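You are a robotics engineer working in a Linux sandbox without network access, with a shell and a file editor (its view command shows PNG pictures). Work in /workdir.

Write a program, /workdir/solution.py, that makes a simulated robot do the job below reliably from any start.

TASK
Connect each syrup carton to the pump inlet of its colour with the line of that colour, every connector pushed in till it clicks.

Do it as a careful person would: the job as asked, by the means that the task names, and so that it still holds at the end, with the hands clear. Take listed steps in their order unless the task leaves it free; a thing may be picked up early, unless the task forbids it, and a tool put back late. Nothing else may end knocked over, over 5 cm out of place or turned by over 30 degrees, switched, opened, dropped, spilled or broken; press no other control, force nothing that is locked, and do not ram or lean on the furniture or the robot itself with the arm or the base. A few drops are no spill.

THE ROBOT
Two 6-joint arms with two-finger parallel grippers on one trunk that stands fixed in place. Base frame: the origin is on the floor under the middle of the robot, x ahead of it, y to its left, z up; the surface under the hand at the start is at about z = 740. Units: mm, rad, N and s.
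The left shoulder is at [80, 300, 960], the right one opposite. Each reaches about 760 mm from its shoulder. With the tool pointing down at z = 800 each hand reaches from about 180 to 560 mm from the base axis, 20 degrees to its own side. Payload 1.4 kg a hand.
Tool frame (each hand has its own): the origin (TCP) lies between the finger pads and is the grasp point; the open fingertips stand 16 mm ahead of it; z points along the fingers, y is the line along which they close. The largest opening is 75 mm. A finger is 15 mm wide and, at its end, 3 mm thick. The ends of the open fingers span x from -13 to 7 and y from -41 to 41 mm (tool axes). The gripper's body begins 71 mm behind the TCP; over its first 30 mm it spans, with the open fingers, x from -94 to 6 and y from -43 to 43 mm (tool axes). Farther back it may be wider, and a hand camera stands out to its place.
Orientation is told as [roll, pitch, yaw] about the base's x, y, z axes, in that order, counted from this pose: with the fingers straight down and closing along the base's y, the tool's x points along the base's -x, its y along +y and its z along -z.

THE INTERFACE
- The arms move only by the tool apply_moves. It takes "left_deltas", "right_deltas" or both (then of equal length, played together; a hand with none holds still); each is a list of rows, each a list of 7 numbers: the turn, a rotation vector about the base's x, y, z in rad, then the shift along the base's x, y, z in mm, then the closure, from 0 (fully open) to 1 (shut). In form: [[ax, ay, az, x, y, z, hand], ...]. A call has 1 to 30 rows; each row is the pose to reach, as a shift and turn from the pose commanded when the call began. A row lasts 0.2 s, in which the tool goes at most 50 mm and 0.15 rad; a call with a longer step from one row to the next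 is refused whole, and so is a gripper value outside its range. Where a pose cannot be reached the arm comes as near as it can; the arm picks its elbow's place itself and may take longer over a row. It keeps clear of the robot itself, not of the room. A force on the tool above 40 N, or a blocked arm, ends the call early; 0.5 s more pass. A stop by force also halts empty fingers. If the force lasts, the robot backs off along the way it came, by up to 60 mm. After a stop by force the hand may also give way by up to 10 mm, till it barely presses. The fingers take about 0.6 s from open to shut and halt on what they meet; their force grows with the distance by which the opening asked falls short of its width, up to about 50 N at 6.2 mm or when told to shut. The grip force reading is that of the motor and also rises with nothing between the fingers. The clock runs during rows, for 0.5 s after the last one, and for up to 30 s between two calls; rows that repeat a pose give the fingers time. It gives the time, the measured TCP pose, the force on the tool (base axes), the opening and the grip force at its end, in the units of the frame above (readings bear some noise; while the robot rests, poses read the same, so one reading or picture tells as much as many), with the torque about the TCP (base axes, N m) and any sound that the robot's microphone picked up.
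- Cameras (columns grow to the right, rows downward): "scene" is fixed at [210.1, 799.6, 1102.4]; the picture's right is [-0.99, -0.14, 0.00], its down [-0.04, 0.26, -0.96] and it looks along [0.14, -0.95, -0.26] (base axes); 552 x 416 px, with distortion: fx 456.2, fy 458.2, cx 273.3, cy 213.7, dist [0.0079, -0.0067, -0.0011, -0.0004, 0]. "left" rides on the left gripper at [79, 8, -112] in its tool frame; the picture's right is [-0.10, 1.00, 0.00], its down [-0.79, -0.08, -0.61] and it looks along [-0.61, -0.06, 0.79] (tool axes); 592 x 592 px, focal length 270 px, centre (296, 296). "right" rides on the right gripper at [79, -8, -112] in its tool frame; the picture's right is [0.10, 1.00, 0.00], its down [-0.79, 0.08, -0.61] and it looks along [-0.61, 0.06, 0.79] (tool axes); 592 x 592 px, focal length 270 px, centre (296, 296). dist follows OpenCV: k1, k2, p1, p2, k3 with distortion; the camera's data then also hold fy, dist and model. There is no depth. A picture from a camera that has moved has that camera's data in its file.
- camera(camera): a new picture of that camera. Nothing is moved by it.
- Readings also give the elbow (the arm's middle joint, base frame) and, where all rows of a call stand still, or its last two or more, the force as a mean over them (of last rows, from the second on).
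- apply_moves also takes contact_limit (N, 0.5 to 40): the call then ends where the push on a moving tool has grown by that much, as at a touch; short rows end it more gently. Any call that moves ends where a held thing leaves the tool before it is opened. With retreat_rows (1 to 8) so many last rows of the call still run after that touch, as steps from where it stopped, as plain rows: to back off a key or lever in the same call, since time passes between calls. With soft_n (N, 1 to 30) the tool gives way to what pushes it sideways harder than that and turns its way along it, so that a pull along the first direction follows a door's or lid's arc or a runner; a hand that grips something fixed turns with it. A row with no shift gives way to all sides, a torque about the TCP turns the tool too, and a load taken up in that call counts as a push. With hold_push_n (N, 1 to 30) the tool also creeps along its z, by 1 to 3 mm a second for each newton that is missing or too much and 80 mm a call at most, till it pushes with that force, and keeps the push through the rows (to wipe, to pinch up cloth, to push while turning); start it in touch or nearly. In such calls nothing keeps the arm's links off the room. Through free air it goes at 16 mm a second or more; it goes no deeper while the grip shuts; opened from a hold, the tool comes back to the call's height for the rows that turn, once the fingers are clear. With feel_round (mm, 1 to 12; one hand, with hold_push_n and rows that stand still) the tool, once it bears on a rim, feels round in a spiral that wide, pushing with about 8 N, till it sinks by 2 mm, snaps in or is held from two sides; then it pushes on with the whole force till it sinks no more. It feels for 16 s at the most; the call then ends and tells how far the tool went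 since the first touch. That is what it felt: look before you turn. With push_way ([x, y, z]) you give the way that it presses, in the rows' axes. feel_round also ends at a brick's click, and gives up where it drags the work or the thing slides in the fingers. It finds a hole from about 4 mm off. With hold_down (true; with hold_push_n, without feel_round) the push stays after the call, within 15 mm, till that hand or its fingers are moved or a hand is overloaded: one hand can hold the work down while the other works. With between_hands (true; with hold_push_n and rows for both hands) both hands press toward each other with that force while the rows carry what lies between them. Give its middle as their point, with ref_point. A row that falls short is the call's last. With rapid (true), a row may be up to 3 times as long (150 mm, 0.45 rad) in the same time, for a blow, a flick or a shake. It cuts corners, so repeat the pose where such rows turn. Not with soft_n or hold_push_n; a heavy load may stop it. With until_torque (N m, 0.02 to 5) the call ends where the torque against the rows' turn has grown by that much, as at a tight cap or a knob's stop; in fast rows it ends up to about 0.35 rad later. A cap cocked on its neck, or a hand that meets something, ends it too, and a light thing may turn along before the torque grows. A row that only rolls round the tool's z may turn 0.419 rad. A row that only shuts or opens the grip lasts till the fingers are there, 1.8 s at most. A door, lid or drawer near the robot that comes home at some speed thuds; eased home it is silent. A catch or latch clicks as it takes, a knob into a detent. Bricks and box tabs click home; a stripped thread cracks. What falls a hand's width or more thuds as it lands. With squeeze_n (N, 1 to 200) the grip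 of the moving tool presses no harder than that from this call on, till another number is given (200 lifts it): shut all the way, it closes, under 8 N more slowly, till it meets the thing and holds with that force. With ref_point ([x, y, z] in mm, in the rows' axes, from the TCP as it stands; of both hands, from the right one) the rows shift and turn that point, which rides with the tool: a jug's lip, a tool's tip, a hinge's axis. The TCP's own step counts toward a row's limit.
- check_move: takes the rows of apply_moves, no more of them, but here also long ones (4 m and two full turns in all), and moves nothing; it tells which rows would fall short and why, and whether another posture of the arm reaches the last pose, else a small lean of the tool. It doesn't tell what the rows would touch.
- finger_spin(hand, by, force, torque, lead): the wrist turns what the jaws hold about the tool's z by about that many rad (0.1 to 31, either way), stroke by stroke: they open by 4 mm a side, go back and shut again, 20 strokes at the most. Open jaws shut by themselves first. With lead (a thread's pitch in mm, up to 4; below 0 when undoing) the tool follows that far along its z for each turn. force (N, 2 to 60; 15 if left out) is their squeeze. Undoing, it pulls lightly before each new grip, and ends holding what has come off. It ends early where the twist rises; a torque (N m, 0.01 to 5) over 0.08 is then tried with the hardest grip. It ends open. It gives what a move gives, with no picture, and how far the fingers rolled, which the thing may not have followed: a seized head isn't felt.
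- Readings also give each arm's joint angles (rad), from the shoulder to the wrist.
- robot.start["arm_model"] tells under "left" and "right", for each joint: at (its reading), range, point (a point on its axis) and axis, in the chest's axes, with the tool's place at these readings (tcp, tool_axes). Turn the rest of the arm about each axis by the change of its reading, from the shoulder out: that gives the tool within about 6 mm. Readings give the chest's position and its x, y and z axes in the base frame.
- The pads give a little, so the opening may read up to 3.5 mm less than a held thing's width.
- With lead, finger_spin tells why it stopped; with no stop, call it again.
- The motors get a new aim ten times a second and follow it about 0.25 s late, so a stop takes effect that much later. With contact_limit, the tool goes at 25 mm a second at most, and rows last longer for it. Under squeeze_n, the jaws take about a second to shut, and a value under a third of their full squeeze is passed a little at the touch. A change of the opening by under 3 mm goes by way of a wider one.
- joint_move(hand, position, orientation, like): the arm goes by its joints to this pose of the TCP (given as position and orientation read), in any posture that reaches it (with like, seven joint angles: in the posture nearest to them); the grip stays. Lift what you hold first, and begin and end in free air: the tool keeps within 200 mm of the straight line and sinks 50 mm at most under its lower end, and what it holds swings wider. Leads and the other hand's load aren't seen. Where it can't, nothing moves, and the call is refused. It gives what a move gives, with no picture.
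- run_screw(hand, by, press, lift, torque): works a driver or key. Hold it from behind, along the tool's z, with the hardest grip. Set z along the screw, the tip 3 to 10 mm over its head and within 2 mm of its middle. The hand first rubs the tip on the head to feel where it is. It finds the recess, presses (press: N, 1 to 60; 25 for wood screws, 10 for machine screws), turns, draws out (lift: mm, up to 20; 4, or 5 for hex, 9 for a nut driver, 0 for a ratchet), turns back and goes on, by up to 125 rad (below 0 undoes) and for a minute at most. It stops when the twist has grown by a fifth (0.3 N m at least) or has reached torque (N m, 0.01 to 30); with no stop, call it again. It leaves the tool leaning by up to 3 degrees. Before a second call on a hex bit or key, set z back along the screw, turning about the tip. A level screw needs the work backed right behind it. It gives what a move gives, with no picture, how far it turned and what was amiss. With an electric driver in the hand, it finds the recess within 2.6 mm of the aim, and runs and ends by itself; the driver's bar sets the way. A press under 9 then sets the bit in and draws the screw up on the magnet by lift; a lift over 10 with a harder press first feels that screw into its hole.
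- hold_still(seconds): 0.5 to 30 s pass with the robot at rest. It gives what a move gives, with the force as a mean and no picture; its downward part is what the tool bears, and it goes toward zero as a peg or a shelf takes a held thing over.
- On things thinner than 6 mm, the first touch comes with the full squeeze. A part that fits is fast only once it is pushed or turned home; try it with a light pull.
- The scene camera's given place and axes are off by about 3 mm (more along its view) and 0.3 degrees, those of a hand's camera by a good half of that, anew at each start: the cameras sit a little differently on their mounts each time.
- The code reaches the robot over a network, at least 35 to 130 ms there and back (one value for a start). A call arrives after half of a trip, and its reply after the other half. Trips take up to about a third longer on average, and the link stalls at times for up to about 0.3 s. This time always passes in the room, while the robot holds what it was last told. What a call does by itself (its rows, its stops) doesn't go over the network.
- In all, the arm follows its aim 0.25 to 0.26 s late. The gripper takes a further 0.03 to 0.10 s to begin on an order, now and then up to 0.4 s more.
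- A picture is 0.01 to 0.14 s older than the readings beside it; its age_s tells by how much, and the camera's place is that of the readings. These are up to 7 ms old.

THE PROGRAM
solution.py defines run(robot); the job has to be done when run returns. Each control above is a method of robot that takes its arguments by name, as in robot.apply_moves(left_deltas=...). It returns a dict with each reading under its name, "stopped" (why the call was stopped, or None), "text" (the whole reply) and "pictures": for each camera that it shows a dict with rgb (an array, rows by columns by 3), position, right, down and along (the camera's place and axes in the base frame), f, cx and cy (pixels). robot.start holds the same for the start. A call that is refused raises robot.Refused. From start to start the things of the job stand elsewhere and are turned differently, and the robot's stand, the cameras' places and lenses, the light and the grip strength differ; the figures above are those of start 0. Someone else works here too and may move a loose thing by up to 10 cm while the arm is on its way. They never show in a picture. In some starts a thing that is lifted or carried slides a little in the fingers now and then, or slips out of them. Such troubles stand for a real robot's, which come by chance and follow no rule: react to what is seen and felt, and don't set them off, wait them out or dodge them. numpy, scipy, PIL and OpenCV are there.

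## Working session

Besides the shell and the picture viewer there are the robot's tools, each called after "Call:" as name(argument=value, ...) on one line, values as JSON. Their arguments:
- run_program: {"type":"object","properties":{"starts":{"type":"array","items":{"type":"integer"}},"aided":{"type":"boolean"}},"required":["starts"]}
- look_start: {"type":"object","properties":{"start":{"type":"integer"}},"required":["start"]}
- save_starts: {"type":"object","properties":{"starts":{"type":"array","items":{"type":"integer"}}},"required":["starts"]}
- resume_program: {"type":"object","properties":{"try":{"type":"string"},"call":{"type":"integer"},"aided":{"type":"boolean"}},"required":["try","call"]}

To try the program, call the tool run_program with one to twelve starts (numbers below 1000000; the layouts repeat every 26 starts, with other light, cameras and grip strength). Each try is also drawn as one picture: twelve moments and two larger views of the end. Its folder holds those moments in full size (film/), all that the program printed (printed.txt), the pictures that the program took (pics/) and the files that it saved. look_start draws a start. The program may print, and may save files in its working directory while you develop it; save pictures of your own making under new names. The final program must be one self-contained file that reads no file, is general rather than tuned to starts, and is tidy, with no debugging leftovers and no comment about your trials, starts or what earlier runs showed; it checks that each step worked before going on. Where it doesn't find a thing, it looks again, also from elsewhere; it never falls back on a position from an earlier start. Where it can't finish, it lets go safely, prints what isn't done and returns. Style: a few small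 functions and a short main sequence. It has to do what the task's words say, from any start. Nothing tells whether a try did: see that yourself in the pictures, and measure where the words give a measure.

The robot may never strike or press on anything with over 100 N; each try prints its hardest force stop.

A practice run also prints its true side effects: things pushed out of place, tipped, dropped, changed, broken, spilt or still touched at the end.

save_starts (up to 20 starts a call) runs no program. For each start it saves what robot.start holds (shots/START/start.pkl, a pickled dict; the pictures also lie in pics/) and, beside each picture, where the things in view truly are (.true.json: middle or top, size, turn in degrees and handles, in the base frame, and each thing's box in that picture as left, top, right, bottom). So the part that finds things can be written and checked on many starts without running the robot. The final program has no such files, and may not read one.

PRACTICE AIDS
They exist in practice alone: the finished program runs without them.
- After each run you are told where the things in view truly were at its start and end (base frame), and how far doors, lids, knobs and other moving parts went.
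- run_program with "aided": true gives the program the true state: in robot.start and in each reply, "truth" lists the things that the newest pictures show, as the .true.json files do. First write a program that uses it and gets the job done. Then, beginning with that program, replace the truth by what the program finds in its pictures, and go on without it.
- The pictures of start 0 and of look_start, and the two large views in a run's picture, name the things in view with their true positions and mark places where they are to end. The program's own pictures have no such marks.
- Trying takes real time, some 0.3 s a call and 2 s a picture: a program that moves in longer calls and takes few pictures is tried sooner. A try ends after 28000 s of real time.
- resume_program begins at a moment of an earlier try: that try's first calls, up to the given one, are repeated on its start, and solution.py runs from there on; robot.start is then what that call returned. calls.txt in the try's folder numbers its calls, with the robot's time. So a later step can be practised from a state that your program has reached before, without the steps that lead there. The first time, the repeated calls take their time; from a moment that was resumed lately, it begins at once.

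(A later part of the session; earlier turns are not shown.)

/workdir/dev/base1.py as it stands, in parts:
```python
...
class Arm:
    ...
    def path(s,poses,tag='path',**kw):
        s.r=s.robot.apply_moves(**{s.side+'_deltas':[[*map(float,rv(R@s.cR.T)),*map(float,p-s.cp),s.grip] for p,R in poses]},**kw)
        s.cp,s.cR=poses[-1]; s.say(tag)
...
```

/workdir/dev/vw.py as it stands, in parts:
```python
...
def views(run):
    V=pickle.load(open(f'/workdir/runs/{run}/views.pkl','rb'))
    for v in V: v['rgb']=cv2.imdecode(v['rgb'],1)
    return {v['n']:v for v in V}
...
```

```bash
cd /workdir; cat dev/p1_see.py
```

```text
"""Connects each syrup carton to the pump inlet of its colour with the line of that colour."""
import re

import cv2
import numpy as np
from scipy.optimize import least_squares
from scipy.spatial.transform import Rotation

# Sizes of the things, in mm.
TABLE = 740.0
PORT_Z = TABLE + 50
DISC = 21.0                     # radius of the coloured disc round a port
HOLE = 5.0                      # radius of its mouth
FLAT = 8.5                      # half width of a connector's octagonal body
HALF = 15.0                     # half length of that body
TIP = 26.0                      # from the body's middle to the end of the metal tip
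TAIL = 27.0                     # from the body's middle to the end of the hose ferrule

# Hue range, least saturation, and RGB weights that set the colour off from card and counter.
COLOURS = {
    'red': ((-14, 10), 0.45, (1.0, -1.85, 0.85)),
    'orange': ((12, 29.5), 0.5, (1.0, -1.5, 0.5)),
    'yellow': ((42, 62), 0.5, (-1.1, 2.1, -1.0)),
    'green': ((85, 145), 0.3, (-1.0, 1.0, 0.0)),
}
PORTS = [(colour, owner) for owner in ('pump', 'carton') for colour in COLOURS]
DOWN = np.diag([-1.0, 1.0, -1.0])
UP = np.array([0.0, 0.0, 1.0])
NEUTRAL = np.eye(3)
ANGLES = np.arange(48) * np.pi / 24
CORNERS = np.array([[x, np.cos(a), np.sin(a)] for x in (-1, 1) for a in (np.arange(8) + 0.5) * np.pi / 4])
BODY = CORNERS * [HALF, FLAT * 1.08, FLAT * 1.08]
FERRULE = CORNERS * [(TAIL - HALF) / 2 + 3, 6.2, 6.2] - [(TAIL + HALF) / 2 + 3, 0, 0]
NOSE = CORNERS * [(TIP - HALF) / 2, 5.0, 5.0] + [(TIP + HALF) / 2, 0, 0]


# ---------------------------------------------------------------- geometry

def turn(vector):
    return Rotation.from_rotvec(vector).as_matrix()


def rotvec(matrix):
    return Rotation.from_matrix(matrix).as_rotvec()


def level(heading):
    return turn(UP * heading)


def wrap(angle):
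    return (angle + np.pi) % (2 * np.pi) - np.pi


class Pose:
    """A place p and axes R."""

    def __init__(self, p, R):
        self.p, self.R = np.array(p, float), np.array(R, float)

    def __matmul__(self, other):
        return Pose(self.p + self.R @ other.p, self.R @ other.R)

    def __sub__(self, other):
        return np.r_[self.p - other.p, rotvec(self.R @ other.R.T)]

    def __add__(self, twist):
        return Pose(self.p + twist[:3], turn(twist[3:]) @ self.R)

    def inverse(self):
        return Pose(-self.R.T @ self.p, self.R.T)

    def shifted(self, shift):
        return Pose(self.p + shift, self.R)

    def points(self, local):
        return np.asarray(local) @ self.R.T + self.p

    @property
    def heading(self):
        """Direction of the x axis over the counter."""
        return np.arctan2(-self.R[0, 1], self.R[1, 1]) if abs(self.R[2, 0]) > 0.95 else np.arctan2(self.R[1, 0], self.R[0, 0])


def camera_pose(picture):
    axes = np.array([picture['right'], picture['down'], picture['along']]).T
    return Pose(picture['position'], Rotation.from_matrix(axes).as_matrix())


# ---------------------------------------------------------------- pictures

def hue_sat_value(rgb):
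    hsv = cv2.cvtColor(np.asarray(rgb, np.float32).reshape(1, -1, 3), cv2.COLOR_RGB2HSV).reshape(np.shape(rgb))
    return (hsv[..., 0] + 60) % 360 - 60, hsv[..., 1], hsv[..., 2]


def has_colour(rgb, colour):
    hue, sat, value = hue_sat_value(rgb)
    (low, high), least, _ = COLOURS[colour]
    if colour == 'orange':
        high = np.where(sat > 0.7, 38, high)
    return (hue > low) & (hue < high) & (sat > least) & (value > 0.08)


class View:
    """A hand camera's picture, white-balanced on the counter, and the place it was taken from."""

    def __init__(self, picture, pose, white=None):
        self.pose, self.f = pose, picture['f']
        self.centre = np.array([picture['cx'], picture['cy']]) - 0.5
        self.image = cv2.GaussianBlur(picture['rgb'].astype(np.float32), (0, 0), 0.6)
        self.white = self.counter_colour() if white is None else white
        self.image = (self.image / self.white).astype(np.float32)

    def counter_colour(self):
        rgb = self.at([370, 0, TABLE] + grid((6, 6, 0), (16, 41, 0)))
        rgb = rgb[(rgb.min(1) > 0.5 * rgb.max(1)) & (rgb.min(1) > 40) & (rgb.max(1) < 248)]
        if len(rgb) < 20:
            return np.full(3, 200.0)
        return np.median(rgb[rgb.sum(1) >= np.median(rgb.sum(1))], 0)

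    def project(self, points):
        local = (np.asarray(points) - self.pose.p) @ self.pose.R
        return local[..., :2] / np.maximum(local[..., 2:], 1) * self.f + self.centre

    def rays(self, pixels):
        """Sight lines in the camera's axes, scaled to unit depth."""
        pixels = np.asarray(pixels, float)
        return np.concatenate([(pixels - self.centre) / self.f, np.ones(pixels.shape[:-1] + (1,))], -1)

    def hit(self, pixels, point, normal):
        """Where the pixels' sight lines meet a plane."""
        rays = self.rays(pixels) @ self.pose.R.T
        return self.pose.p + rays * (((point - self.pose.p) @ normal) / (rays @ normal))[..., None]

    def depth(self, points):
        return (np.asarray(points) - self.pose.p) @ self.pose.R[:, 2]

    def sample(self, pixels):
        pixels = np.asarray(pixels, np.float32)
        rows = pixels.reshape(-1, pixels.shape[-2] if pixels.ndim > 2 else 1, 2)
        return cv2.remap(self.image, rows, None, cv2.INTER_LINEAR).reshape(pixels.shape[:-1] + (3,))

    def at(self, points):
        return self.sample(self.project(points))

    def edges(self, pixels, normals, reach, colour):
        """Where the colour ends along each outward normal: the pixels, which were found, and what lies beyond."""
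        steps = np.arange(-reach - 3, reach + 3.01, 0.5)
        rgb = self.sample(pixels[:, None] + normals[:, None] * steps[:, None])
        score, inside = rgb @ np.array(COLOURS[colour][2]), has_colour(rgb, colour)
        drop = score[:, 4:-8] + score[:, 5:-7] - score[:, 7:-5] - score[:, 8:-4]
        ends = inside[:, 1:-11] & ~inside[:, 12:]
        row, best = np.arange(len(pixels)), np.clip(np.argmax(drop * ends, 1), 2, drop.shape[1] - 3)
        near = np.maximum(np.stack([drop[row, best + k] for k in range(-2, 3)], 1), 0)
        found = ends[row, best] & (near[:, 2] >= 0.95 * near.max(1)) & (near[:, 2] > 0.02)
        weight = np.maximum(near - 0.5 * near[:, 2:3], 0) + 1e-9
        offset = steps[best + 6] + 0.5 * (weight @ np.arange(-2, 3)) / weight.sum(1)
        return pixels + normals * offset[:, None], found, rgb[row, best + 12]


def ring(port, radius):
    return port.points(np.stack([0 * ANGLES, np.cos(ANGLES), np.sin(ANGLES)], 1) * np.reshape(radius, (-1, 1)))


def hole_candidates(view, face):
    """Points on the plane x = face that look like a colourless spot in a coloured ring."""
    y, z = np.meshgrid(np.arange(-560, 560, 1.0), np.arange(PORT_Z - 60, PORT_Z + 60, 1.0))
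    points = np.stack([np.full_like(y, face), y, z], -1)
    flat = view.at(points)
    chroma = flat.max(2) - flat.min(2)
    core, soft = cv2.GaussianBlur(chroma, (0, 0), 1.2), cv2.GaussianBlur(chroma, (0, 0), 1.8)
    shifts = np.round(11 * np.stack([np.sin(ANGLES[::4]), np.cos(ANGLES[::4])], 1)).astype(int)
    around = np.sort([np.roll(soft, tuple(shift), (0, 1)) for shift in shifts], 0)[2]
    score = (around - core) / (around + 0.05)
    return points[(score == cv2.dilate(score, np.ones((15, 15)))) & (score > 0.25) & (around > 0.1)]


def fit_disc(view, port, colour, reach=8):
    """Fits an ellipse to a port's disc; gives the sight lines to its middle and rim, or None if it is partly hidden."""
    def radius(shape, angle):
        return shape[2] + shape[3] * np.cos(2 * angle) + shape[4] * np.sin(2 * angle)

    def misfit(shape):
        offset = rim - shape[:2]
        return np.r_[np.hypot(*offset.T) - radius(shape, np.arctan2(offset[:, 1], offset[:, 0])),
                     0.3 * shape[3:], 0.05 * shape[:2]]

    shape = np.array([0, 0, DISC, 0, 0.0])
    for search, tolerance in ((reach, 0.8), (3, 0.3)):
        middle = Pose(port.points([0, *shape[:2]]), port.R)
        pixels = view.project(ring(middle, radius(shape, ANGLES)))
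        normals = view.project(ring(middle, radius(shape, ANGLES) + 1)) - pixels
        scale = np.linalg.norm(normals, axis=1)
        pixels, found, beyond = view.edges(pixels, normals / scale[:, None], max(2, round(search * scale.mean())), colour)
        found &= beyond.max(1) > 0.17
        if found.sum() < 36:
            return None
        rim = port.inverse().points(view.hit(pixels[found], port.p, port.R[:, 0]))[:, 1:]
        shape = least_squares(misfit, shape, loss='cauchy', f_scale=tolerance).x
    good = np.abs(misfit(shape)[:-4]) * scale.mean() < 0.6
    if good.sum() < 45 or not 14 < shape[2] < 30 or np.hypot(*shape[3:]) > 0.2 * shape[2]:
        return None
    middle = port.points([0, *shape[:2]])
    owner = 'pump' if np.median(hue_sat_value(beyond[found])[1]) < 0.25 else 'carton'
    return {'key': (colour, owner), 'middle': view.rays(view.project(middle)), 'rim': view.rays(pixels[found][good]),
            'place': view.pose.p + (middle - view.pose.p) * DISC / shape[2], 'offset': np.hypot(*shape[:2])}


def find_discs(view, face):
    """The free ports in a picture, at most one for each colour and owner."""
    discs = {}
    for point in hole_candidates(view, face):
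        port = Pose(point, NEUTRAL)
        around, hole = view.at(ring(port, 11)), view.at(point)
        for colour in COLOURS:
            if has_colour(around, colour).mean() < 0.65 or hole.max() > 0.9 * np.median(around.max(1)):
                continue
            disc = fit_disc(view, port, colour)
            if disc and disc['offset'] < 2.5 and len(disc['rim']) > len(discs.get(disc['key'], {'rim': []})['rim']):
                discs[disc['key']] = disc
    return list(discs.values())


def grid(steps, counts):
    """All combinations of up to so many steps to either side."""
    axes = [np.arange(-count, count + 1) * step for step, count in zip(steps, counts)]
    return np.stack(np.meshgrid(*axes), -1).reshape(-1, len(axes))


def find_hole(view, port, colour):
    """The port shifted along its face to where its mouth is seen close by, or None."""
    shifts = grid((0, 0.25, 0.25), (0, 24, 24)) @ port.R.T
    inner, outer = (view.at(ring(port, HOLE + step)[::2] + shifts[:, None]) for step in (-1.0, 1.0))
    contrast = np.ptp(outer, axis=2) - np.ptp(inner, axis=2)
    best = np.argmax(np.sqrt(np.maximum(contrast, 0)).mean(1))
    found = port.shifted(shifts[best])
    around, within = view.at(ring(found, HOLE + 2)), view.at(ring(found, HOLE - 2.5))
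    clear = has_colour(around, colour) & (np.ptp(within, axis=1) < 0.4 * np.ptp(around, axis=1))
    return found if clear.mean() > 0.65 else None


def outline(view, connector):
    """Points on the visible outline of a connector's body, in its own axes, and their normals in the picture."""
    pixels = view.project(connector.points(BODY))
    hull = cv2.convexHull(pixels.astype(np.float32), returnPoints=False)[:, 0]
    points, normals = [], []
    for a, b in zip(hull, np.roll(hull, -1)):
        side = pixels[b] - pixels[a]
        length = np.linalg.norm(side)
        shares = np.arange(0.5, min(12, int(length / 2.5))) / max(1, min(12, int(length / 2.5)))
        points += [BODY[a] + (BODY[b] - BODY[a]) * (0.1 + 0.8 * share) for share in shares]
        normals += [np.array([side[1], -side[0]]) / (length + 1e-9)] * len(shares)
    if not points:
        return np.zeros((0, 3)), np.zeros((0, 2))
    nearer = FERRULE if (view.pose.p - connector.p) @ connector.R[:, 0] < 0 else NOSE
    cover = cv2.convexHull(view.project(connector.points(nearer)).astype(np.float32))
    clear = [cv2.pointPolygonTest(cover, (float(u), float(v)), False) < 0 for u, v in view.project(connector.points(points))]
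    return np.array(points)[clear], np.array(normals)[clear]


def fit_connector(views, colour, guess, spread, reaches=(5, 2.5, 1.5), darkest=0.0):
    """Fits a connector's pose to its outline; spread is the guess's doubt along and about its own axes.

    Gives the pose and the share of the outline that agrees with it."""
    def moved(change):
        return guess @ Pose(change[:3], turn(change[3:]))

    def misfit(change):
        pose = moved(change)
        return np.concatenate([((view.project(pose.points(points)) - pixels) * normals).sum(1) / 0.7
                               for view, points, pixels, normals in seen])

    def cost(change):
        error = misfit(change)
        return np.r_[np.sign(error) * soft * np.sqrt(np.log1p((error / soft) ** 2)), change / spread]

    change = np.zeros(6)
    for reach in reaches:
        pose, seen, total = moved(change), [], 0
        for view in views:
            points, normals = outline(view, pose)
            if len(points):
                search = max(2, round(reach * view.f / max(view.depth(pose.p), 40)))
                pixels, found, beyond = view.edges(view.project(pose.points(points)), normals, search, colour)
                found &= beyond.max(1) > darkest
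                seen.append((view, points[found], pixels[found], normals[found]))
                total += len(points)
        if sum(len(part[1]) for part in seen) < 8:
            return pose, 0.0
        soft = max(0.8, 0.6 * reach)
        change = least_squares(cost, change, x_scale=spread).x
    return moved(change), (np.abs(misfit(change)) < 1.5).sum() / total


def octagon(x, radius, faces):
    """Points along some sides of a connector's cross-section at x, and their outward normals."""
    normals = np.array([[[0, np.sin(k * np.pi / 4), np.cos(k * np.pi / 4)]] * 5 for k in faces])
    along = np.cross(normals, [1, 0, 0]) * np.linspace(-0.33, 0.33, 5)[:, None]
    return [x, 0, 0] + radius * (normals + along), normals


def fit_held(view, guess):
    """Finds the connector between the fingers, seen from behind; gives its pose and how clear its edges are."""
    points, normals = map(np.vstack, zip(octagon(0, FLAT - 0.2, range(8)), octagon(2 * HALF, FLAT - 0.2, range(-1, 2)),
                                         octagon(HALF - TAIL, 4.1, range(-2, 3))))
    probes = np.stack([points - 0.45 * normals, points + 0.45 * normals])
    rear, best = guess @ Pose([-HALF, 0, 0], NEUTRAL), np.zeros(3)
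    for steps, counts in (((0.5, 0.5, 0.035), (7, 16, 6)), ((0.15, 0.15, 0.008), (4, 4, 5))):
        changes = best + grid(steps, counts)        # sideways, up, nose down
        shifts = np.pad(changes[:, :2], ((0, 0), (1, 0)))[:, None, None, None]
        places = rear.points(np.einsum('cij,wskj->cwski', turn(changes[:, 2:] * [0, 1, 0]), probes) + shifts)
        light = np.log(view.at(places.reshape(len(changes), -1, 3)) + 0.06).reshape(places.shape)
        clarity = np.tanh(2 * np.linalg.norm(np.median(light[:, 0] - light[:, 1], 2), axis=2)).mean(1)
        winner = np.argmax(clarity - 0.02 * np.linalg.norm(changes / [3, 2, 0.05], axis=1))
        best = changes[winner]
    return rear @ Pose([0, *best[:2]], turn([0, best[2], 0])) @ Pose([HALF, 0, 0], NEUTRAL), clarity[winner]


def hose_behind(view, connector, colour):
    """How much more a hose shows behind the ferrule than ahead of the tip, from -1 to 1."""
    def share(sign):
        spots = [[[sign * x, y, 0] for y in (-3, 0, 3)] for x in (TAIL + 3, TAIL + 6, TAIL + 9)]
        return has_colour(view.at(connector.points(spots)), colour).any(1).mean()
    return share(-1) - share(1)


def shape_score(view, connector, colour):
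    """How well a connector so placed explains the colour's patch."""
    points, normals = outline(view, connector)
    if len(points) < 4:
        return 0.0
    pixels, margin = view.project(connector.points(points)), 2.5 * view.f / view.depth(connector.p)
    inner, outer = view.sample(pixels - normals * margin), view.sample(pixels + normals * margin)
    ferrule = view.at(connector.points([[-HALF - 7, 0, 3], [-HALF - 9, 0, 3]]))
    return (has_colour(inner, colour).mean() - has_colour(outer, colour).mean()
            - 0.1 * has_colour(ferrule, colour).mean() + 0.15 * hose_behind(view, connector, colour))


def find_connectors(view, colour, face):
    """The connectors of a colour that lie on the counter short of x = face, as (pose, quality)."""
    mask = cv2.morphologyEx(has_colour(view.image, colour).astype(np.uint8), cv2.MORPH_CLOSE, np.ones((3, 3)))
    width = cv2.GaussianBlur(cv2.distanceTransform(np.pad(mask, 1), cv2.DIST_L2, 5)[1:-1, 1:-1], (0, 0), 1.0)
    rows, columns = np.nonzero((width == cv2.dilate(width, np.ones((7, 7)))) & (width > 2.2))
    places = view.hit(np.stack([columns, rows], 1), UP * (TABLE + FLAT), UP)
    depths = view.depth(places)
    radii = width[rows, columns] * depths / view.f
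    found = []
    for k in np.argsort(-radii):
        if not (5 < radii[k] < 14 and 50 < depths[k] < 520 and 150 < places[k, 0] < face - 5):
            continue
        if any(np.linalg.norm(places[k] - pose.p) < 16 for pose, _ in found):
            continue
        guesses = [Pose(places[k], level(a)) @ Pose([along, 0, 0], NEUTRAL) for a in ANGLES[::2] for along in (-5, 0, 5)]
        guess = max(guesses, key=lambda pose: shape_score(view, pose, colour))
        pose, quality = fit_connector([view], colour, guess, np.array([6, 6, 1.0, 0.1, 0.04, 0.3]))
        if hose_behind(view, pose, colour) < 0:
            pose = Pose(pose.p, pose.R @ level(np.pi))
        if quality > 0.5 and all(np.linalg.norm(pose.p - other.p) > 14 for other, _ in found):
            found.append((pose, quality))
    return found


# ---------------------------------------------------------------- arm model and map of the ports

JOINTS = [0, 1, 3, 4, 5, 6]
FAULTS = 21


class Chain:
    """An arm's kinematics, from the model that the robot gives."""

    def __init__(self, start, side):
        model, chest = start['arm_model'][side], np.array(start['chest position'])
        self.home = np.array(model['at'])[JOINTS]
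        self.limits = np.array(model['range'])[JOINTS]
        self.limits[2, 0] = 0.45    # keeps the elbow bent
        self.pivots = np.array(model['point'])[JOINTS] + chest
        axes = np.array(model['axis'])[JOINTS]
        self.axes = axes / np.linalg.norm(axes, axis=1)[:, None]
        self.tool = Pose(model['tcp'] + chest, Rotation.from_matrix(np.array(model['tool_axes']).T).as_matrix())

    def forward(self, joints):
        """The tool's pose and the Jacobian."""
        link, pivots, axes = Pose(np.zeros(3), NEUTRAL), [], []
        for pivot, axis, R in zip(self.pivots, self.axes, turn(self.axes * (joints - self.home)[:, None])):
            pivots.append(link.points(pivot))
            axes.append(link.R @ axis)
            link = link @ Pose(pivot - R @ pivot, R)
        tool = link @ self.tool
        return tool, np.vstack([np.cross(axes, tool.p - np.array(pivots)).T, np.transpose(axes)])

    def solve(self, pose, joints):
        for _ in range(40):
            tool, jacobian = self.forward(joints)
            step = np.linalg.lstsq(jacobian, pose - tool, rcond=None)[0]
            joints = joints + step / max(1.0, np.abs(step).max() / 0.3)
            if np.abs(step).max() < 1e-5:
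                break
        return joints

    def faults(self, joints):
        """How the tool is displaced by a typical amount of each fault: joint offsets, sag, base and camera mount."""
        tool, jacobian = self.forward(joints)
        zero, unit = np.zeros((3, 3)), np.eye(3)
        return np.hstack([0.035 * jacobian, (jacobian * jacobian[2] / 400 * 0.02)[:, 1:4],
                          7 * np.vstack([unit, zero]), 0.012 * np.vstack([np.cross(unit, tool.p - self.pivots[0]).T, unit]),
                          2 * np.vstack([tool.R, zero]), 0.004 * np.vstack([zero, tool.R])])


class Map:
    """A Kalman filter over both arms' faults and each port's x, y and heading."""

    JITTER = np.array([0.6, 0.6, 0.6, 0.003, 0.003, 0.003])

    def __init__(self):
        size = 2 * FAULTS + 3 * len(PORTS)
        self.mean, self.cov, self.sightings = np.zeros(size), np.eye(size), dict.fromkeys(PORTS, 0)
        self.plugged, self.jammed = set(), set()    # the ports that hold a connector, and those of them that gave no click
        self.lines = {}                             # the y about which each line's loose ends lie
        for key in PORTS:
            self.loosen(key, 80)
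        inlets = [self.slot(key).start for key in PORTS if key[1] == 'pump']
        self.cov[np.ix_(inlets, inlets)] = 80.0 ** 2 + 0.01 * np.eye(len(inlets))

    @staticmethod
    def slot(key):
        if key in PORTS:
            return slice(2 * FAULTS + 3 * PORTS.index(key), 2 * FAULTS + 3 * PORTS.index(key) + 3)
        return slice(0, FAULTS) if key == 'left' else slice(FAULTS, 2 * FAULTS)

    def loosen(self, key, doubt):
        """Allows for a port having moved by about so many mm."""
        slot = self.slot(key)
        self.cov[slot], self.cov[:, slot] = 0, 0
        self.cov[slot, slot] = np.diag([doubt, doubt, 0.1 if key[1] == 'carton' else 1e-4]) ** 2

    def port(self, key, state=None):
        """A port's mouth, with its x axis pointing inward."""
        x, y, heading = (self.mean if state is None else state)[self.slot(key)]
        return Pose([x, y, PORT_Z], level(heading))

    def face(self):
        """The x of the pump's front."""
        return self.port(PORTS[0]).p[0] if any(self.sightings[key] for key in PORTS[:4]) else 505.0

    def middle(self):
        """The y of the pump's middle."""
        return np.mean([self.port(key).p[1] for key in PORTS[:4]])

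    def place(self, key, port):
        """Notes where a carton's port has got to."""
        if key[1] == 'carton':
            self.loosen(key, 3)
            self.mean[self.slot(key)] = *port.p[:2], port.heading

    def misfit(self, disc, camera, port):
        """The errors of a disc's middle and of its rim, in units of their noise."""
        local = camera.inverse() @ port
        middle, rim = disc['middle'], disc['rim']
        reach = local.p @ local.R[:, 0]
        spokes = rim * (reach / (rim @ local.R[:, 0]))[:, None] - middle * reach / (middle @ local.R[:, 0])
        return np.r_[(local.p[:2] / local.p[2] - middle[:2]) / 0.0012,
                     (np.linalg.norm(spokes, axis=1) - DISC) / local.p[2] / 0.003]

    def update(self, side, faults, tool, mount, discs):
        """Learns from the discs seen with the tool read at that pose; gives the camera's true pose."""
        for disc in discs:
            if not self.sightings[disc['key']]:
                inlet = disc['key'][1] == 'pump'
                if inlet and not any(self.sightings[key] for key in PORTS[:4]):
                    self.mean[[self.slot(key).start for key in PORTS[:4]]] = disc['place'][0]
                self.mean[self.slot(disc['key'])][inlet:2] = disc['place'][inlet:2]
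            self.sightings[disc['key']] += 1
        size = len(self.mean)
        to_twist = np.zeros((6, size + 6))
        to_twist[:, self.slot(side)], to_twist[:, size:] = faults, np.diag(self.JITTER)
        prior, weight = np.r_[self.mean, np.zeros(6)], np.eye(size + 6)
        weight[:size, :size] = np.linalg.inv(self.cov)
        state = prior.copy()
        for _ in range(4):
            normal, gradient = weight.copy(), weight @ (state - prior)
            for disc in discs:
                error, slope = self.linearise(disc, tool, mount, to_twist, state)
                normal += slope.T @ slope
                gradient += slope.T @ error
            state -= np.linalg.solve(normal, gradient)
        self.mean, self.cov = state[:size], np.linalg.inv(normal)[:size, :size]
        return (tool + to_twist @ state) @ mount

    def linearise(self, disc, tool, mount, to_twist, state):
        def error(values):
            return self.misfit(disc, (tool + values[:6]) @ mount, Pose([*values[6:8], PORT_Z], level(values[8])))

        lift = np.vstack([to_twist, np.eye(len(state))[self.slot(disc['key'])]])
        values = lift @ state
        base = error(values)
        return base, np.transpose([(error(values + step) - base) / 1e-4 for step in 1e-4 * np.eye(9)]) @ lift

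    def surprise(self, disc, side, faults, tool, mount):
        """By how many standard deviations a disc is off its expected place in the picture."""
        size = len(self.mean)
        to_twist = np.zeros((6, size))
        to_twist[:, self.slot(side)] = faults
        error, slope = self.linearise(disc, tool, mount, to_twist, self.mean)
        error, slope = np.r_[error[:2], error[2:].mean()], np.vstack([slope[:2], slope[2:].mean(0)])
        doubt = slope @ self.cov @ slope.T + np.diag([16.0, 16.0, 0.2])
        return np.sqrt(error @ np.linalg.solve(doubt, error))

    def observe(self, side, faults, tool, mount, discs):
        """Sorts out false discs and notices moved cartons, then updates."""
        kept, calibrated = [], np.trace(self.cov[self.slot(side), self.slot(side)]) < 18
        for disc in discs:
            key = disc['key']
            if key in self.plugged or abs(disc['place'][2] - PORT_Z) > (12 if calibrated else 45):
                continue
            if self.sightings[key] and self.surprise(disc, side, faults, tool, mount) > 4:
                if key[1] == 'pump':
                    continue
                self.sightings[key] = 0
                self.loosen(key, 80)
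            kept.append(disc)
        return self.update(side, faults, tool, mount, kept)
```

```bash
cd /workdir; cat dev/hook.py dev/tail.py dev/build.sh dev/sum.sh dev/t17.py dev/t18.py dev/t19.py; ls runs/021_start7 runs/021_start7/film; nproc
```

```text
# ---- dev hooks
import pickle, time
np.set_printoptions(precision=1,suppress=True,linewidth=220)
LOG=[]; OUT=open('dev.txt','w')
def log(*a): print(f'[{Rec.n}]',*a,file=OUT,flush=True)
class Rec:
    n=0
    def __init__(s,robot):
        s.robot=robot; s.start=robot.start; s.Refused=robot.Refused; s.truth=robot.start.get('truth'); LOG.append((0,'start',{},{k:v for k,v in robot.start.items() if k!='pictures'}))
    def __getattr__(s,name):
        def call(**kw):
            Rec.n+=1
            r=getattr(s.robot,name)(**kw)
            if r.get('truth'): s.truth=r['truth']
            LOG.append((Rec.n,name,kw,{k:v for k,v in r.items() if k!='pictures'}))
            extra=[l for l in r['text'].split('\n') if not l.startswith(('t:','left_','right_','chest','left joints','right joints','truth','stops so far','stopped in'))]
            if name!='camera' and name!='check_move' and (extra or r['stopped']): log('  >>',name,r['stopped'],extra)
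            return r
        return call
def dump(): pickle.dump(LOG,open('log.pkl','wb'))
def dg(t): return np.r_[t[:3],np.degrees(t[3:])]
def state(arm): return f"t={arm.reply['t']:.0f} p={arm.pose.p} F={arm.reading('contact_force')} op={arm.reading('opening')}"
def tru(robot,name): return [(t['centre'],t['yaw']-90,t['tilt']) for t in (robot.truth or []) if t['name']==name]
def _mod():
    import sys,types; m=types.ModuleType(Pose.__module__); m.__dict__.update(globals()); sys.modules[Pose.__module__]=m
def save(name,arms,**more):
    _mod(); rb=arms[0].robot
    for a in arms: a.robot=None; a.reply={k:v for k,v in a.reply.items() if k!='pictures'}
    pickle.dump(dict(n=Rec.n,arms=arms,**more),open(name+'.pkl','wb')); log('saved',name)
    for a in arms: a.robot=rb
def load(path,robot):
    _mod(); d=pickle.load(open(path,'rb'))
    for a in d['arms']: a.robot=robot
    return d
VIEWS=[]
def seen(arm,view,picture):
    VIEWS.append(dict(n=Rec.n,side=arm.side,rgb=picture['rgb'],f=picture['f'],cx=picture['cx'],cy=picture['cy'],p=view.pose.p,R=view.pose.R,tp=view.tool.p,tR=view.tool.R,white=view.white,truth=arm.robot.truth,opening=float(arm.reading('opening')),face=arm.world.face(),held=None if getattr(arm,'held',None) is None else (arm.held.p,arm.held.R),colour=getattr(arm,'colour',None)))
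    cv2.imwrite(f'v{Rec.n:03d}.jpg',picture['rgb'][...,::-1],[1,92]) if False else None
_dump=dump
def dump():
    _dump()
    for v in VIEWS: v['rgb']=cv2.imencode('.png',v['rgb'])[1]
    pickle.dump(VIEWS,open('views.pkl','wb'))
def rewind(run,state,call,robot):
    d=load(f'/workdir/runs/{run}/{state}.pkl',robot); L=pickle.load(open(f'/workdir/runs/{run}/log.pkl','rb'))
    for a in d['arms']:
        s=a.side; a.aim=read_pose(L[0][3],s)
        for n,name,kw,r in L[1:call+1]:
            if name=='apply_moves' and s+'_deltas' in kw:
                a.aim=read_pose(r,s) if r['stopped'] else a.aim+np.roll(np.array(kw[s+'_deltas'][-1][:6]),3); a.closure=kw[s+'_deltas'][-1][6]
            if name=='apply_moves':
                a.reply=r
                if r['stopped']: a.aim=read_pose(r,s)
    return d['arms']
_run=run
def run(robot):
    try: _run(robot)
    except Exception:
        import traceback; log(traceback.format_exc()); raise
    finally: dump()
#!/bin/bash
# usage: build.sh part...   (always p1,p2 first)
cd /workdir; cat dev/p1_see.py dev/p2_arm.py > solution.py; for f in "$@"; do cat dev/$f.py >> solution.py; done; python3 -m py_compile solution.py && rm -rf __pycache__
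#!/bin/bash
# short summary of runs: sum.sh 018
cd /workdir; for d in runs/$1_*; do echo "== $d plugged=$(grep -c PLUGGED $d/dev.txt) laps=$(grep -c ' laps' $d/dev.txt) fetch=$(grep -c '] fetch' $d/dev.txt) last=$(tail -1 $d/dev.txt | cut -c1-6)"; grep -E "MISS|SETBACK|Error|Setback|>>" $d/dev.txt | grep -v "None \['heard: snap'\]" | cut -c1-${2:-150} | head -${3:-8}; done
import sys; sys.path.insert(0,'dev')
from t11 import *
d='runs/'+sys.argv[1]; key=(sys.argv[2],sys.argv[3]); L=pickle.load(open(d+'/log.pkl','rb')); lines=open(d+'/dev.txt').read().split('\n')
for n in range(int(sys.argv[4]),int(sys.argv[5])+1):
    if L[n][1]!='apply_moves': print(n,L[n][1]); continue
    s=[k for k in L[n][2] if 'deltas' in k][0][:-7]; r=L[n][3]
    tip,h,e,p,a=true_tip(L,n,key)
    x=[l for l in lines if l.startswith(f'[{n}]') and '>>' not in l]
    w=x[-1].split()[1:3] if x else ''
    print(n,w,'tip',tip,'h',h,'e',e,'port',p[:2].round(),a,'F',r[s+'_contact_force'],'op',r[s+'_opening'],'tilt',np.degrees(r[s+'_orientation']).round(1),'B' if r['stopped'] else '')
import sys; sys.path.insert(0,'dev')
from vw import *
V=views(sys.argv[1]); ns=list(map(int,sys.argv[3:]))
ims=[]
for n in ns:
    im=np.ascontiguousarray(V[n]['rgb'][::-1,::-1]); cv2.putText(im,str(n),(5,20),0,.7,(255,255,255),2); ims.append(im)
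sheet(ims,'a',int(sys.argv[2]))
import sys; sys.path.insert(0,'dev')
from vw import *
import json,glob
ims=[]
for s in map(int,sys.argv[1:]):
    d=pickle.load(open(f'shots/{s}/start.pkl','rb'))
    y,x=np.meshgrid(np.arange(440,-440,-1.5),np.arange(500,170,-1.5)); P=np.stack([x,y,0*x+745],-1)
    out=np.zeros(P.shape,np.uint8)
    for side,m in (('right',y<0),('left',y>=0)):
        p=d['pictures'][side]; v=View(p,camera_pose(p),np.ones(3)); out[m]=np.clip(v.at(P),0,255)[m]
    cv2.putText(out,str(s),(5,20),0,.7,(255,255,255),2); ims.append(out)
sheet(ims,'a',3)
runs/021_start7:
calls.txt
dev.txt
film
film.png
log.pkl
pics
printed.txt
s1.pkl
s2.pkl
solution.py
views.pkl

runs/021_start7/film:
00_0s.png
01_37s.png
02_61s.png
03_96s.png
04_122s.png
05_172s.png
06_217s.png
07_305s.png
08_376s.png
09_517s.png
10_605s.png
11_694s.png
2
```

```bash
cd /workdir; python3 dev/t19.py 0 1 2 3 6 7 10 12 15 19 20 25; cat dev/vw.py; for s in 7 2 10 20; do echo == $s; grep -E "SETBACK|PLUGGED|MISS|OPEN|pop|thud" runs/021_start$s/dev.txt | cut -c1-75 | head -32; done
```

```text
import pickle,sys,cv2,numpy as np
sys.path.insert(0,'/workdir/dev')
from PIL import Image
exec(open('/workdir/dev/p1_see.py').read())
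np.set_printoptions(precision=1,suppress=True,linewidth=200)
def views(run):
    V=pickle.load(open(f'/workdir/runs/{run}/views.pkl','rb'))
    for v in V: v['rgb']=cv2.imdecode(v['rgb'],1)
    return {v['n']:v for v in V}
def mk(v): 
    w=View(v,Pose(v['p'],v['R']),v['white']); w.tool=Pose(v['tp'],v['tR']); return w
def sheet(ims,name,cols=4):
    ims=list(ims); 
    while len(ims)%cols: ims.append(ims[0]*0)
    Image.fromarray(np.vstack([np.hstack(ims[i:i+cols]) for i in range(0,len(ims),cols)])).save(f'/workdir/v/{name}.png')
def crop(v,c,r,k,pts=(),label=''):
    M=np.array([[k,0,-(c[0]-r)*k],[0,k,-(c[1]-r)*k]],float); im=cv2.warpAffine(v['rgb'],M,(int(2*r*k),int(2*r*k)),flags=cv2.INTER_CUBIC)
    for P,col in pts:
        for p in np.reshape(P,(-1,2)): cv2.circle(im,tuple(np.round(M@[p[0],p[1],1]).astype(int).tolist()),1,col,-1)
    cv2.putText(im,label,(3,14),0,.5,(255,255,255)); return im
== 7
[45] PLUGGED ('yellow', 'carton') True 64.9 [([520.0, -315.0, 790.0], 0.0, 
[94] PLUGGED ('red', 'carton') True 140.3 [([519.0, 275.0, 790.0], 1.0, 89)
[155] SETBACK the green connector is not where it was seen
[213] PLUGGED ('green', 'carton') True 323.7 [([519.0, 163.0, 789.0], 0.0, 
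[236] PLUGGED ('orange', 'carton') True 361.2 [([520.0, -203.0, 790.0], 0.0
[259] PLUGGED ('orange', 'pump') True 394.2 [([520.0, -203.0, 790.0], 0.0, 
[288] PLUGGED ('green', 'pump') True 437.2 [([519.0, 163.0, 790.0], 0.0, 91
[302] SETBACK the red line is caught
[320] SETBACK the red connector was not gripped
[335] SETBACK the red line is caught
[355] SETBACK the red line is caught
[374] SETBACK the yellow line is caught
[412] PLUGGED ('yellow', 'pump') True 606.2 [([519.0, -314.0, 790.0], -2.0,
[416] OPEN ('red', 'pump')
[436] SETBACK the red connector was not gripped
[465] PLUGGED ('red', 'pump') True 679.5 [([519.0, 275.0, 790.0], 2.0, 90),
== 2
[43] PLUGGED ('yellow', 'carton') True 64.1 [([469.0, -314.0, 790.0], -1.0,
[115] PLUGGED ('red', 'carton') True 166.8 [([467.0, 275.0, 790.0], 0.0, 91
[201] PLUGGED ('green', 'carton') True 292.4 [([469.0, 163.0, 790.0], -181.
[219] MISS ('orange', 'carton') [([456.0, -206.0, 787.0], 0.0, 91), ([398.0
[236] MISS ('orange', 'carton') [([457.0, -204.0, 792.0], 0.0, 91), ([405.0
[256] PLUGGED ('orange', 'carton') True 378.4 [([469.0, -203.0, 789.0], -1.
[279] PLUGGED ('orange', 'pump') True 411.6 [([469.0, -203.0, 789.0], -1.0,
[294] SETBACK the green line is caught
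[315] SETBACK the green line is caught
[335]   >> apply_moves stopped in row 5 (left hand): the force on the tool 
[336] SETBACK the green line is caught
[354] SETBACK the green connector was not gripped
[369] SETBACK the red connector was not gripped
[396] PLUGGED ('red', 'pump') True 579.3 [([467.0, 274.0, 789.0], 3.0, 92),
[412] SETBACK the yellow line is caught
[446] MISS ('yellow', 'pump') [([469.0, -314.0, 790.0], -2.0, 91), ([455.0,
[466] PLUGGED ('yellow', 'pump') True 679.0 [([469.0, -314.0, 790.0], -3.0,
[470] OPEN ('green', 'pump')
[487] SETBACK the green line is caught
[515] MISS ('green', 'pump') [([393.0, 121.0, 750.0], -146.0, 86), ([456.0,
[534] MISS ('green', 'pump') [([398.0, 109.0, 750.0], -153.0, 84), ([455.0,
[552] MISS ('green', 'pump') [([401.0, 102.0, 750.0], -158.0, 84), ([455.0,
[567] MISS ('green', 'pump') [([394.0, 107.0, 750.0], -151.0, 83), ([456.0,
[585] MISS ('green', 'pump') [([406.0, 99.0, 751.0], -165.0, 80), ([455.0, 
[589] SETBACK the green connector did not go into the pump
[619] MISS ('green', 'pump') [([455.0, 61.0, 803.0], -177.0, 96), ([439.0, 
[639] MISS ('green', 'pump') [([455.0, 65.0, 803.0], -178.0, 96), ([459.0, 
[657] MISS ('green', 'pump') [([455.0, 63.0, 800.0], -179.0, 95), ([460.0, 
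[673] MISS ('green', 'pump') [([455.0, 63.0, 801.0], -178.0, 95), ([460.0, 
[689] MISS ('green', 'pump') [([455.0, 66.0, 800.0], -178.0, 96), ([459.0, 
[693] SETBACK the green connector did not go into the pump
[722] MISS ('green', 'pump') [([456.0, 62.0, 810.0], -184.0, 104), ([459.0,
== 10
[62] PLUGGED ('yellow', 'carton') True 99.9 [([517.0, -214.0, 790.0], 0.0, 
[133] PLUGGED ('red', 'carton') True 202.4 [([518.0, 384.0, 790.0], 1.0, 89
[204] SETBACK the orange connector is not where it was seen
[218] SETBACK the orange connector was not gripped
[247] PLUGGED ('orange', 'carton') True 365.8 [([405.0, 86.0, 749.0], -121.
[264] PLUGGED ('green', 'carton') True 396.6 [([518.0, 257.0, 790.0], 0.0, 
[287] PLUGGED ('green', 'pump') True 430.7 [([518.0, 257.0, 790.0], 0.0, 90
[315] PLUGGED ('orange', 'pump') True 475.6 [([518.0, -4.0, 790.0], -180.0,
[334] SETBACK the red line is caught
[352] SETBACK the red line is caught
[372] SETBACK the red connector was not gripped
[399] PLUGGED ('red', 'pump') True 595.2 [([518.0, 382.0, 790.0], 4.0, 90),
[411] SETBACK the yellow line is caught
[429] SETBACK the yellow line is caught
[447] SETBACK the yellow line is caught
[466] SETBACK the yellow line is caught
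[476] OPEN ('yellow', 'pump')
[505] SETBACK the yellow line holds the hand back
[517] SETBACK the yellow connector is not where it was seen
[544] MISS ('yellow', 'pump') [([517.0, -213.0, 790.0], -3.0, 91), ([505.0,
[568] MISS ('yellow', 'pump') [([517.0, -213.0, 790.0], -3.0, 90), ([513.0,
[578] SETBACK the yellow connector slipped out of the right hand
[607] SETBACK no loose yellow connector was found
[641] SETBACK no loose yellow connector was found
[667] SETBACK no loose yellow connector was found
[693] SETBACK no loose yellow connector was found
[719] SETBACK no loose yellow connector was found
== 20
[56] SETBACK the yellow line holds the hand back
[89] PLUGGED ('yellow', 'carton') True 131.8 [([519.0, -365.0, 789.0], -1.0
[163] PLUGGED ('red', 'carton') True 243.6 [([519.0, 226.0, 790.0], -1.0, 9
[249] PLUGGED ('green', 'carton') True 374.3 [([519.0, 104.0, 790.0], 0.0, 
[262] MISS ('orange', 'carton') [([506.0, -251.0, 796.0], -2.0, 92), ([422.
[289] MISS ('orange', 'carton') [([507.0, -252.0, 792.0], -2.0, 92), ([442.
[307] MISS ('orange', 'carton') [([506.0, -250.0, 793.0], -2.0, 92), ([451.
[324] MISS ('orange', 'carton') [([507.0, -250.0, 795.0], -2.0, 92), ([461.
[344] PLUGGED ('orange', 'carton') True 516.6 [([519.0, -251.0, 789.0], -2.
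[366] PLUGGED ('orange', 'pump') True 549.2 [([519.0, -251.0, 789.0], -1.0,
[390] MISS ('green', 'pump') [([519.0, 104.0, 790.0], 0.0, 91), ([505.0, 13
[410] PLUGGED ('green', 'pump') True 618.7 [([519.0, 104.0, 790.0], 0.0, 91
[429] SETBACK the red line is caught
[449] SETBACK the red line is caught
[471] SETBACK the red line is caught
[495] SETBACK the red line is caught
[514] SETBACK the yellow connector was not gripped
[539] MISS ('yellow', 'pump') [([519.0, -364.0, 790.0], -3.0, 91), ([506.0,
[556] MISS ('yellow', 'pump') [([519.0, -364.0, 790.0], -3.0, 90), ([506.0,
[572] MISS ('yellow', 'pump') [([519.0, -364.0, 790.0], -3.0, 90), ([504.0,
[588] MISS ('yellow', 'pump') [([519.0, -364.0, 790.0], -3.0, 90), ([506.0,
[603] MISS ('yellow', 'pump') [([519.0, -364.0, 790.0], -3.0, 90), ([502.0,
[607] SETBACK the yellow connector did not go into the pump
[627] SETBACK the yellow connector was not gripped
[638] SETBACK the yellow connector was not gripped
[642] OPEN ('yellow', 'pump')
[642] OPEN ('red', 'pump')
[657] SETBACK the yellow line is caught
[692] PLUGGED ('yellow', 'pump') True 1007.6 [([519.0, -363.0, 790.0], -3.0
[720] PLUGGED ('red', 'pump') True 1051.9 [([519.0, 225.0, 790.0], 2.0, 90)
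```

View /workdir/v/a.png

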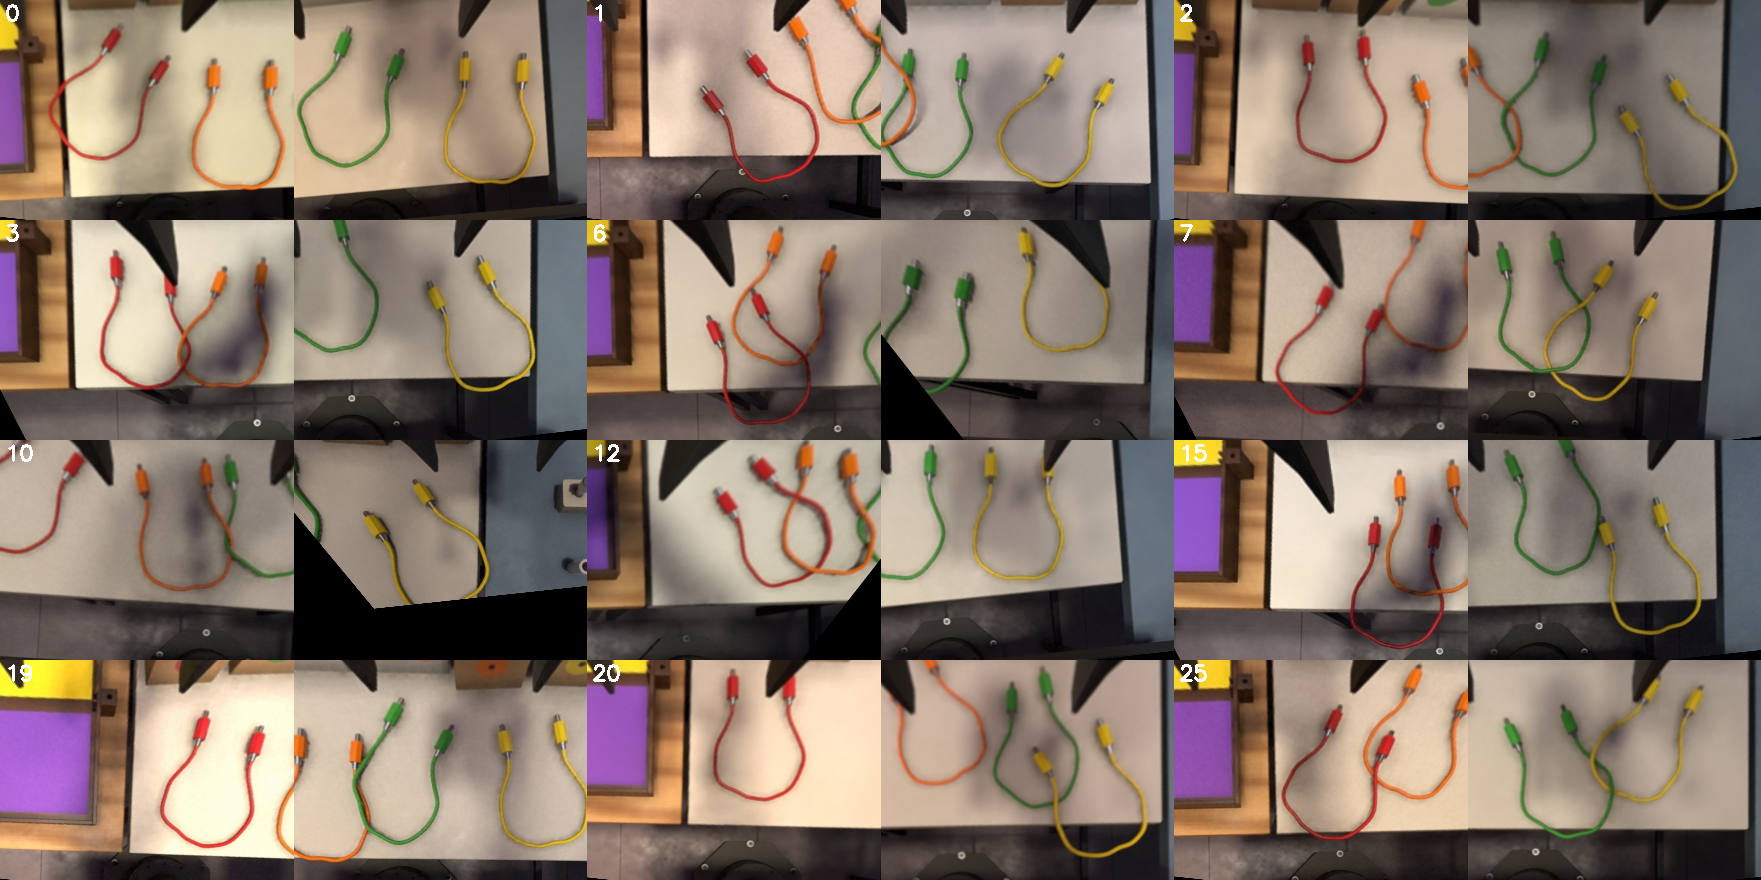

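```bash
cd /workdir; cat > dev/t22.py <<'E'
import sys; sys.path.insert(0,'dev')
from vw import *
# list of views with tool pose
V=views(sys.argv[1])
a,b=int(sys.argv[2]),int(sys.argv[3])
print([(n,v['side'][0],v['tp'].round().astype(int).tolist()) for n,v in V.items() if a<=n<=b])
E
python3 dev/t22.py 021_start7 286 470; ls runs/021_start7/pics | head -5; ls runs/021_start19/film
```

```text
[(290, 'l', [391, 252, 892]), (292, 'l', [344, 159, 889]), (294, 'l', [452, 161, 813]), (309, 'l', [392, 183, 896]), (311, 'l', [409, 179, 818]), (322, 'l', [386, 170, 880]), (324, 'l', [340, 78, 881]), (326, 'l', [403, 181, 805]), (342, 'l', [398, 193, 897]), (344, 'l', [348, 103, 890]), (346, 'l', [409, 205, 821]), (363, 'r', [385, -254, 886]), (365, 'r', [425, -217, 813]), (381, 'r', [396, -163, 897]), (383, 'r', [349, -255, 894]), (385, 'r', [403, -127, 892]), (387, 'r', [418, -172, 814]), (398, 'r', [437, -99, 834]), (402, 'r', [453, -50, 790]), (414, 'r', [388, -261, 910]), (416, 'r', [388, -21, 911]), (419, 'l', [394, 221, 912]), (421, 'l', [392, 213, 892]), (423, 'l', [350, 119, 892]), (425, 'l', [350, 305, 897]), (427, 'l', [408, 171, 816]), (438, 'l', [392, 164, 892]), (440, 'l', [378, 150, 805]), (452, 'l', [435, 55, 837]), (458, 'l', [451, 3, 786]), (468, 'r', [386, -258, 908]), (470, 'r', [389, -19, 912])]
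000_left.json
000_left.png
000_right.json
000_right.png
000_scene.json
00_0s.png
01_34s.png
02_71s.png
03_97s.png
04_139s.png
05_192s.png
06_269s.png
07_372s.png
08_515s.png
09_604s.png
10_712s.png
11_813s.png
```

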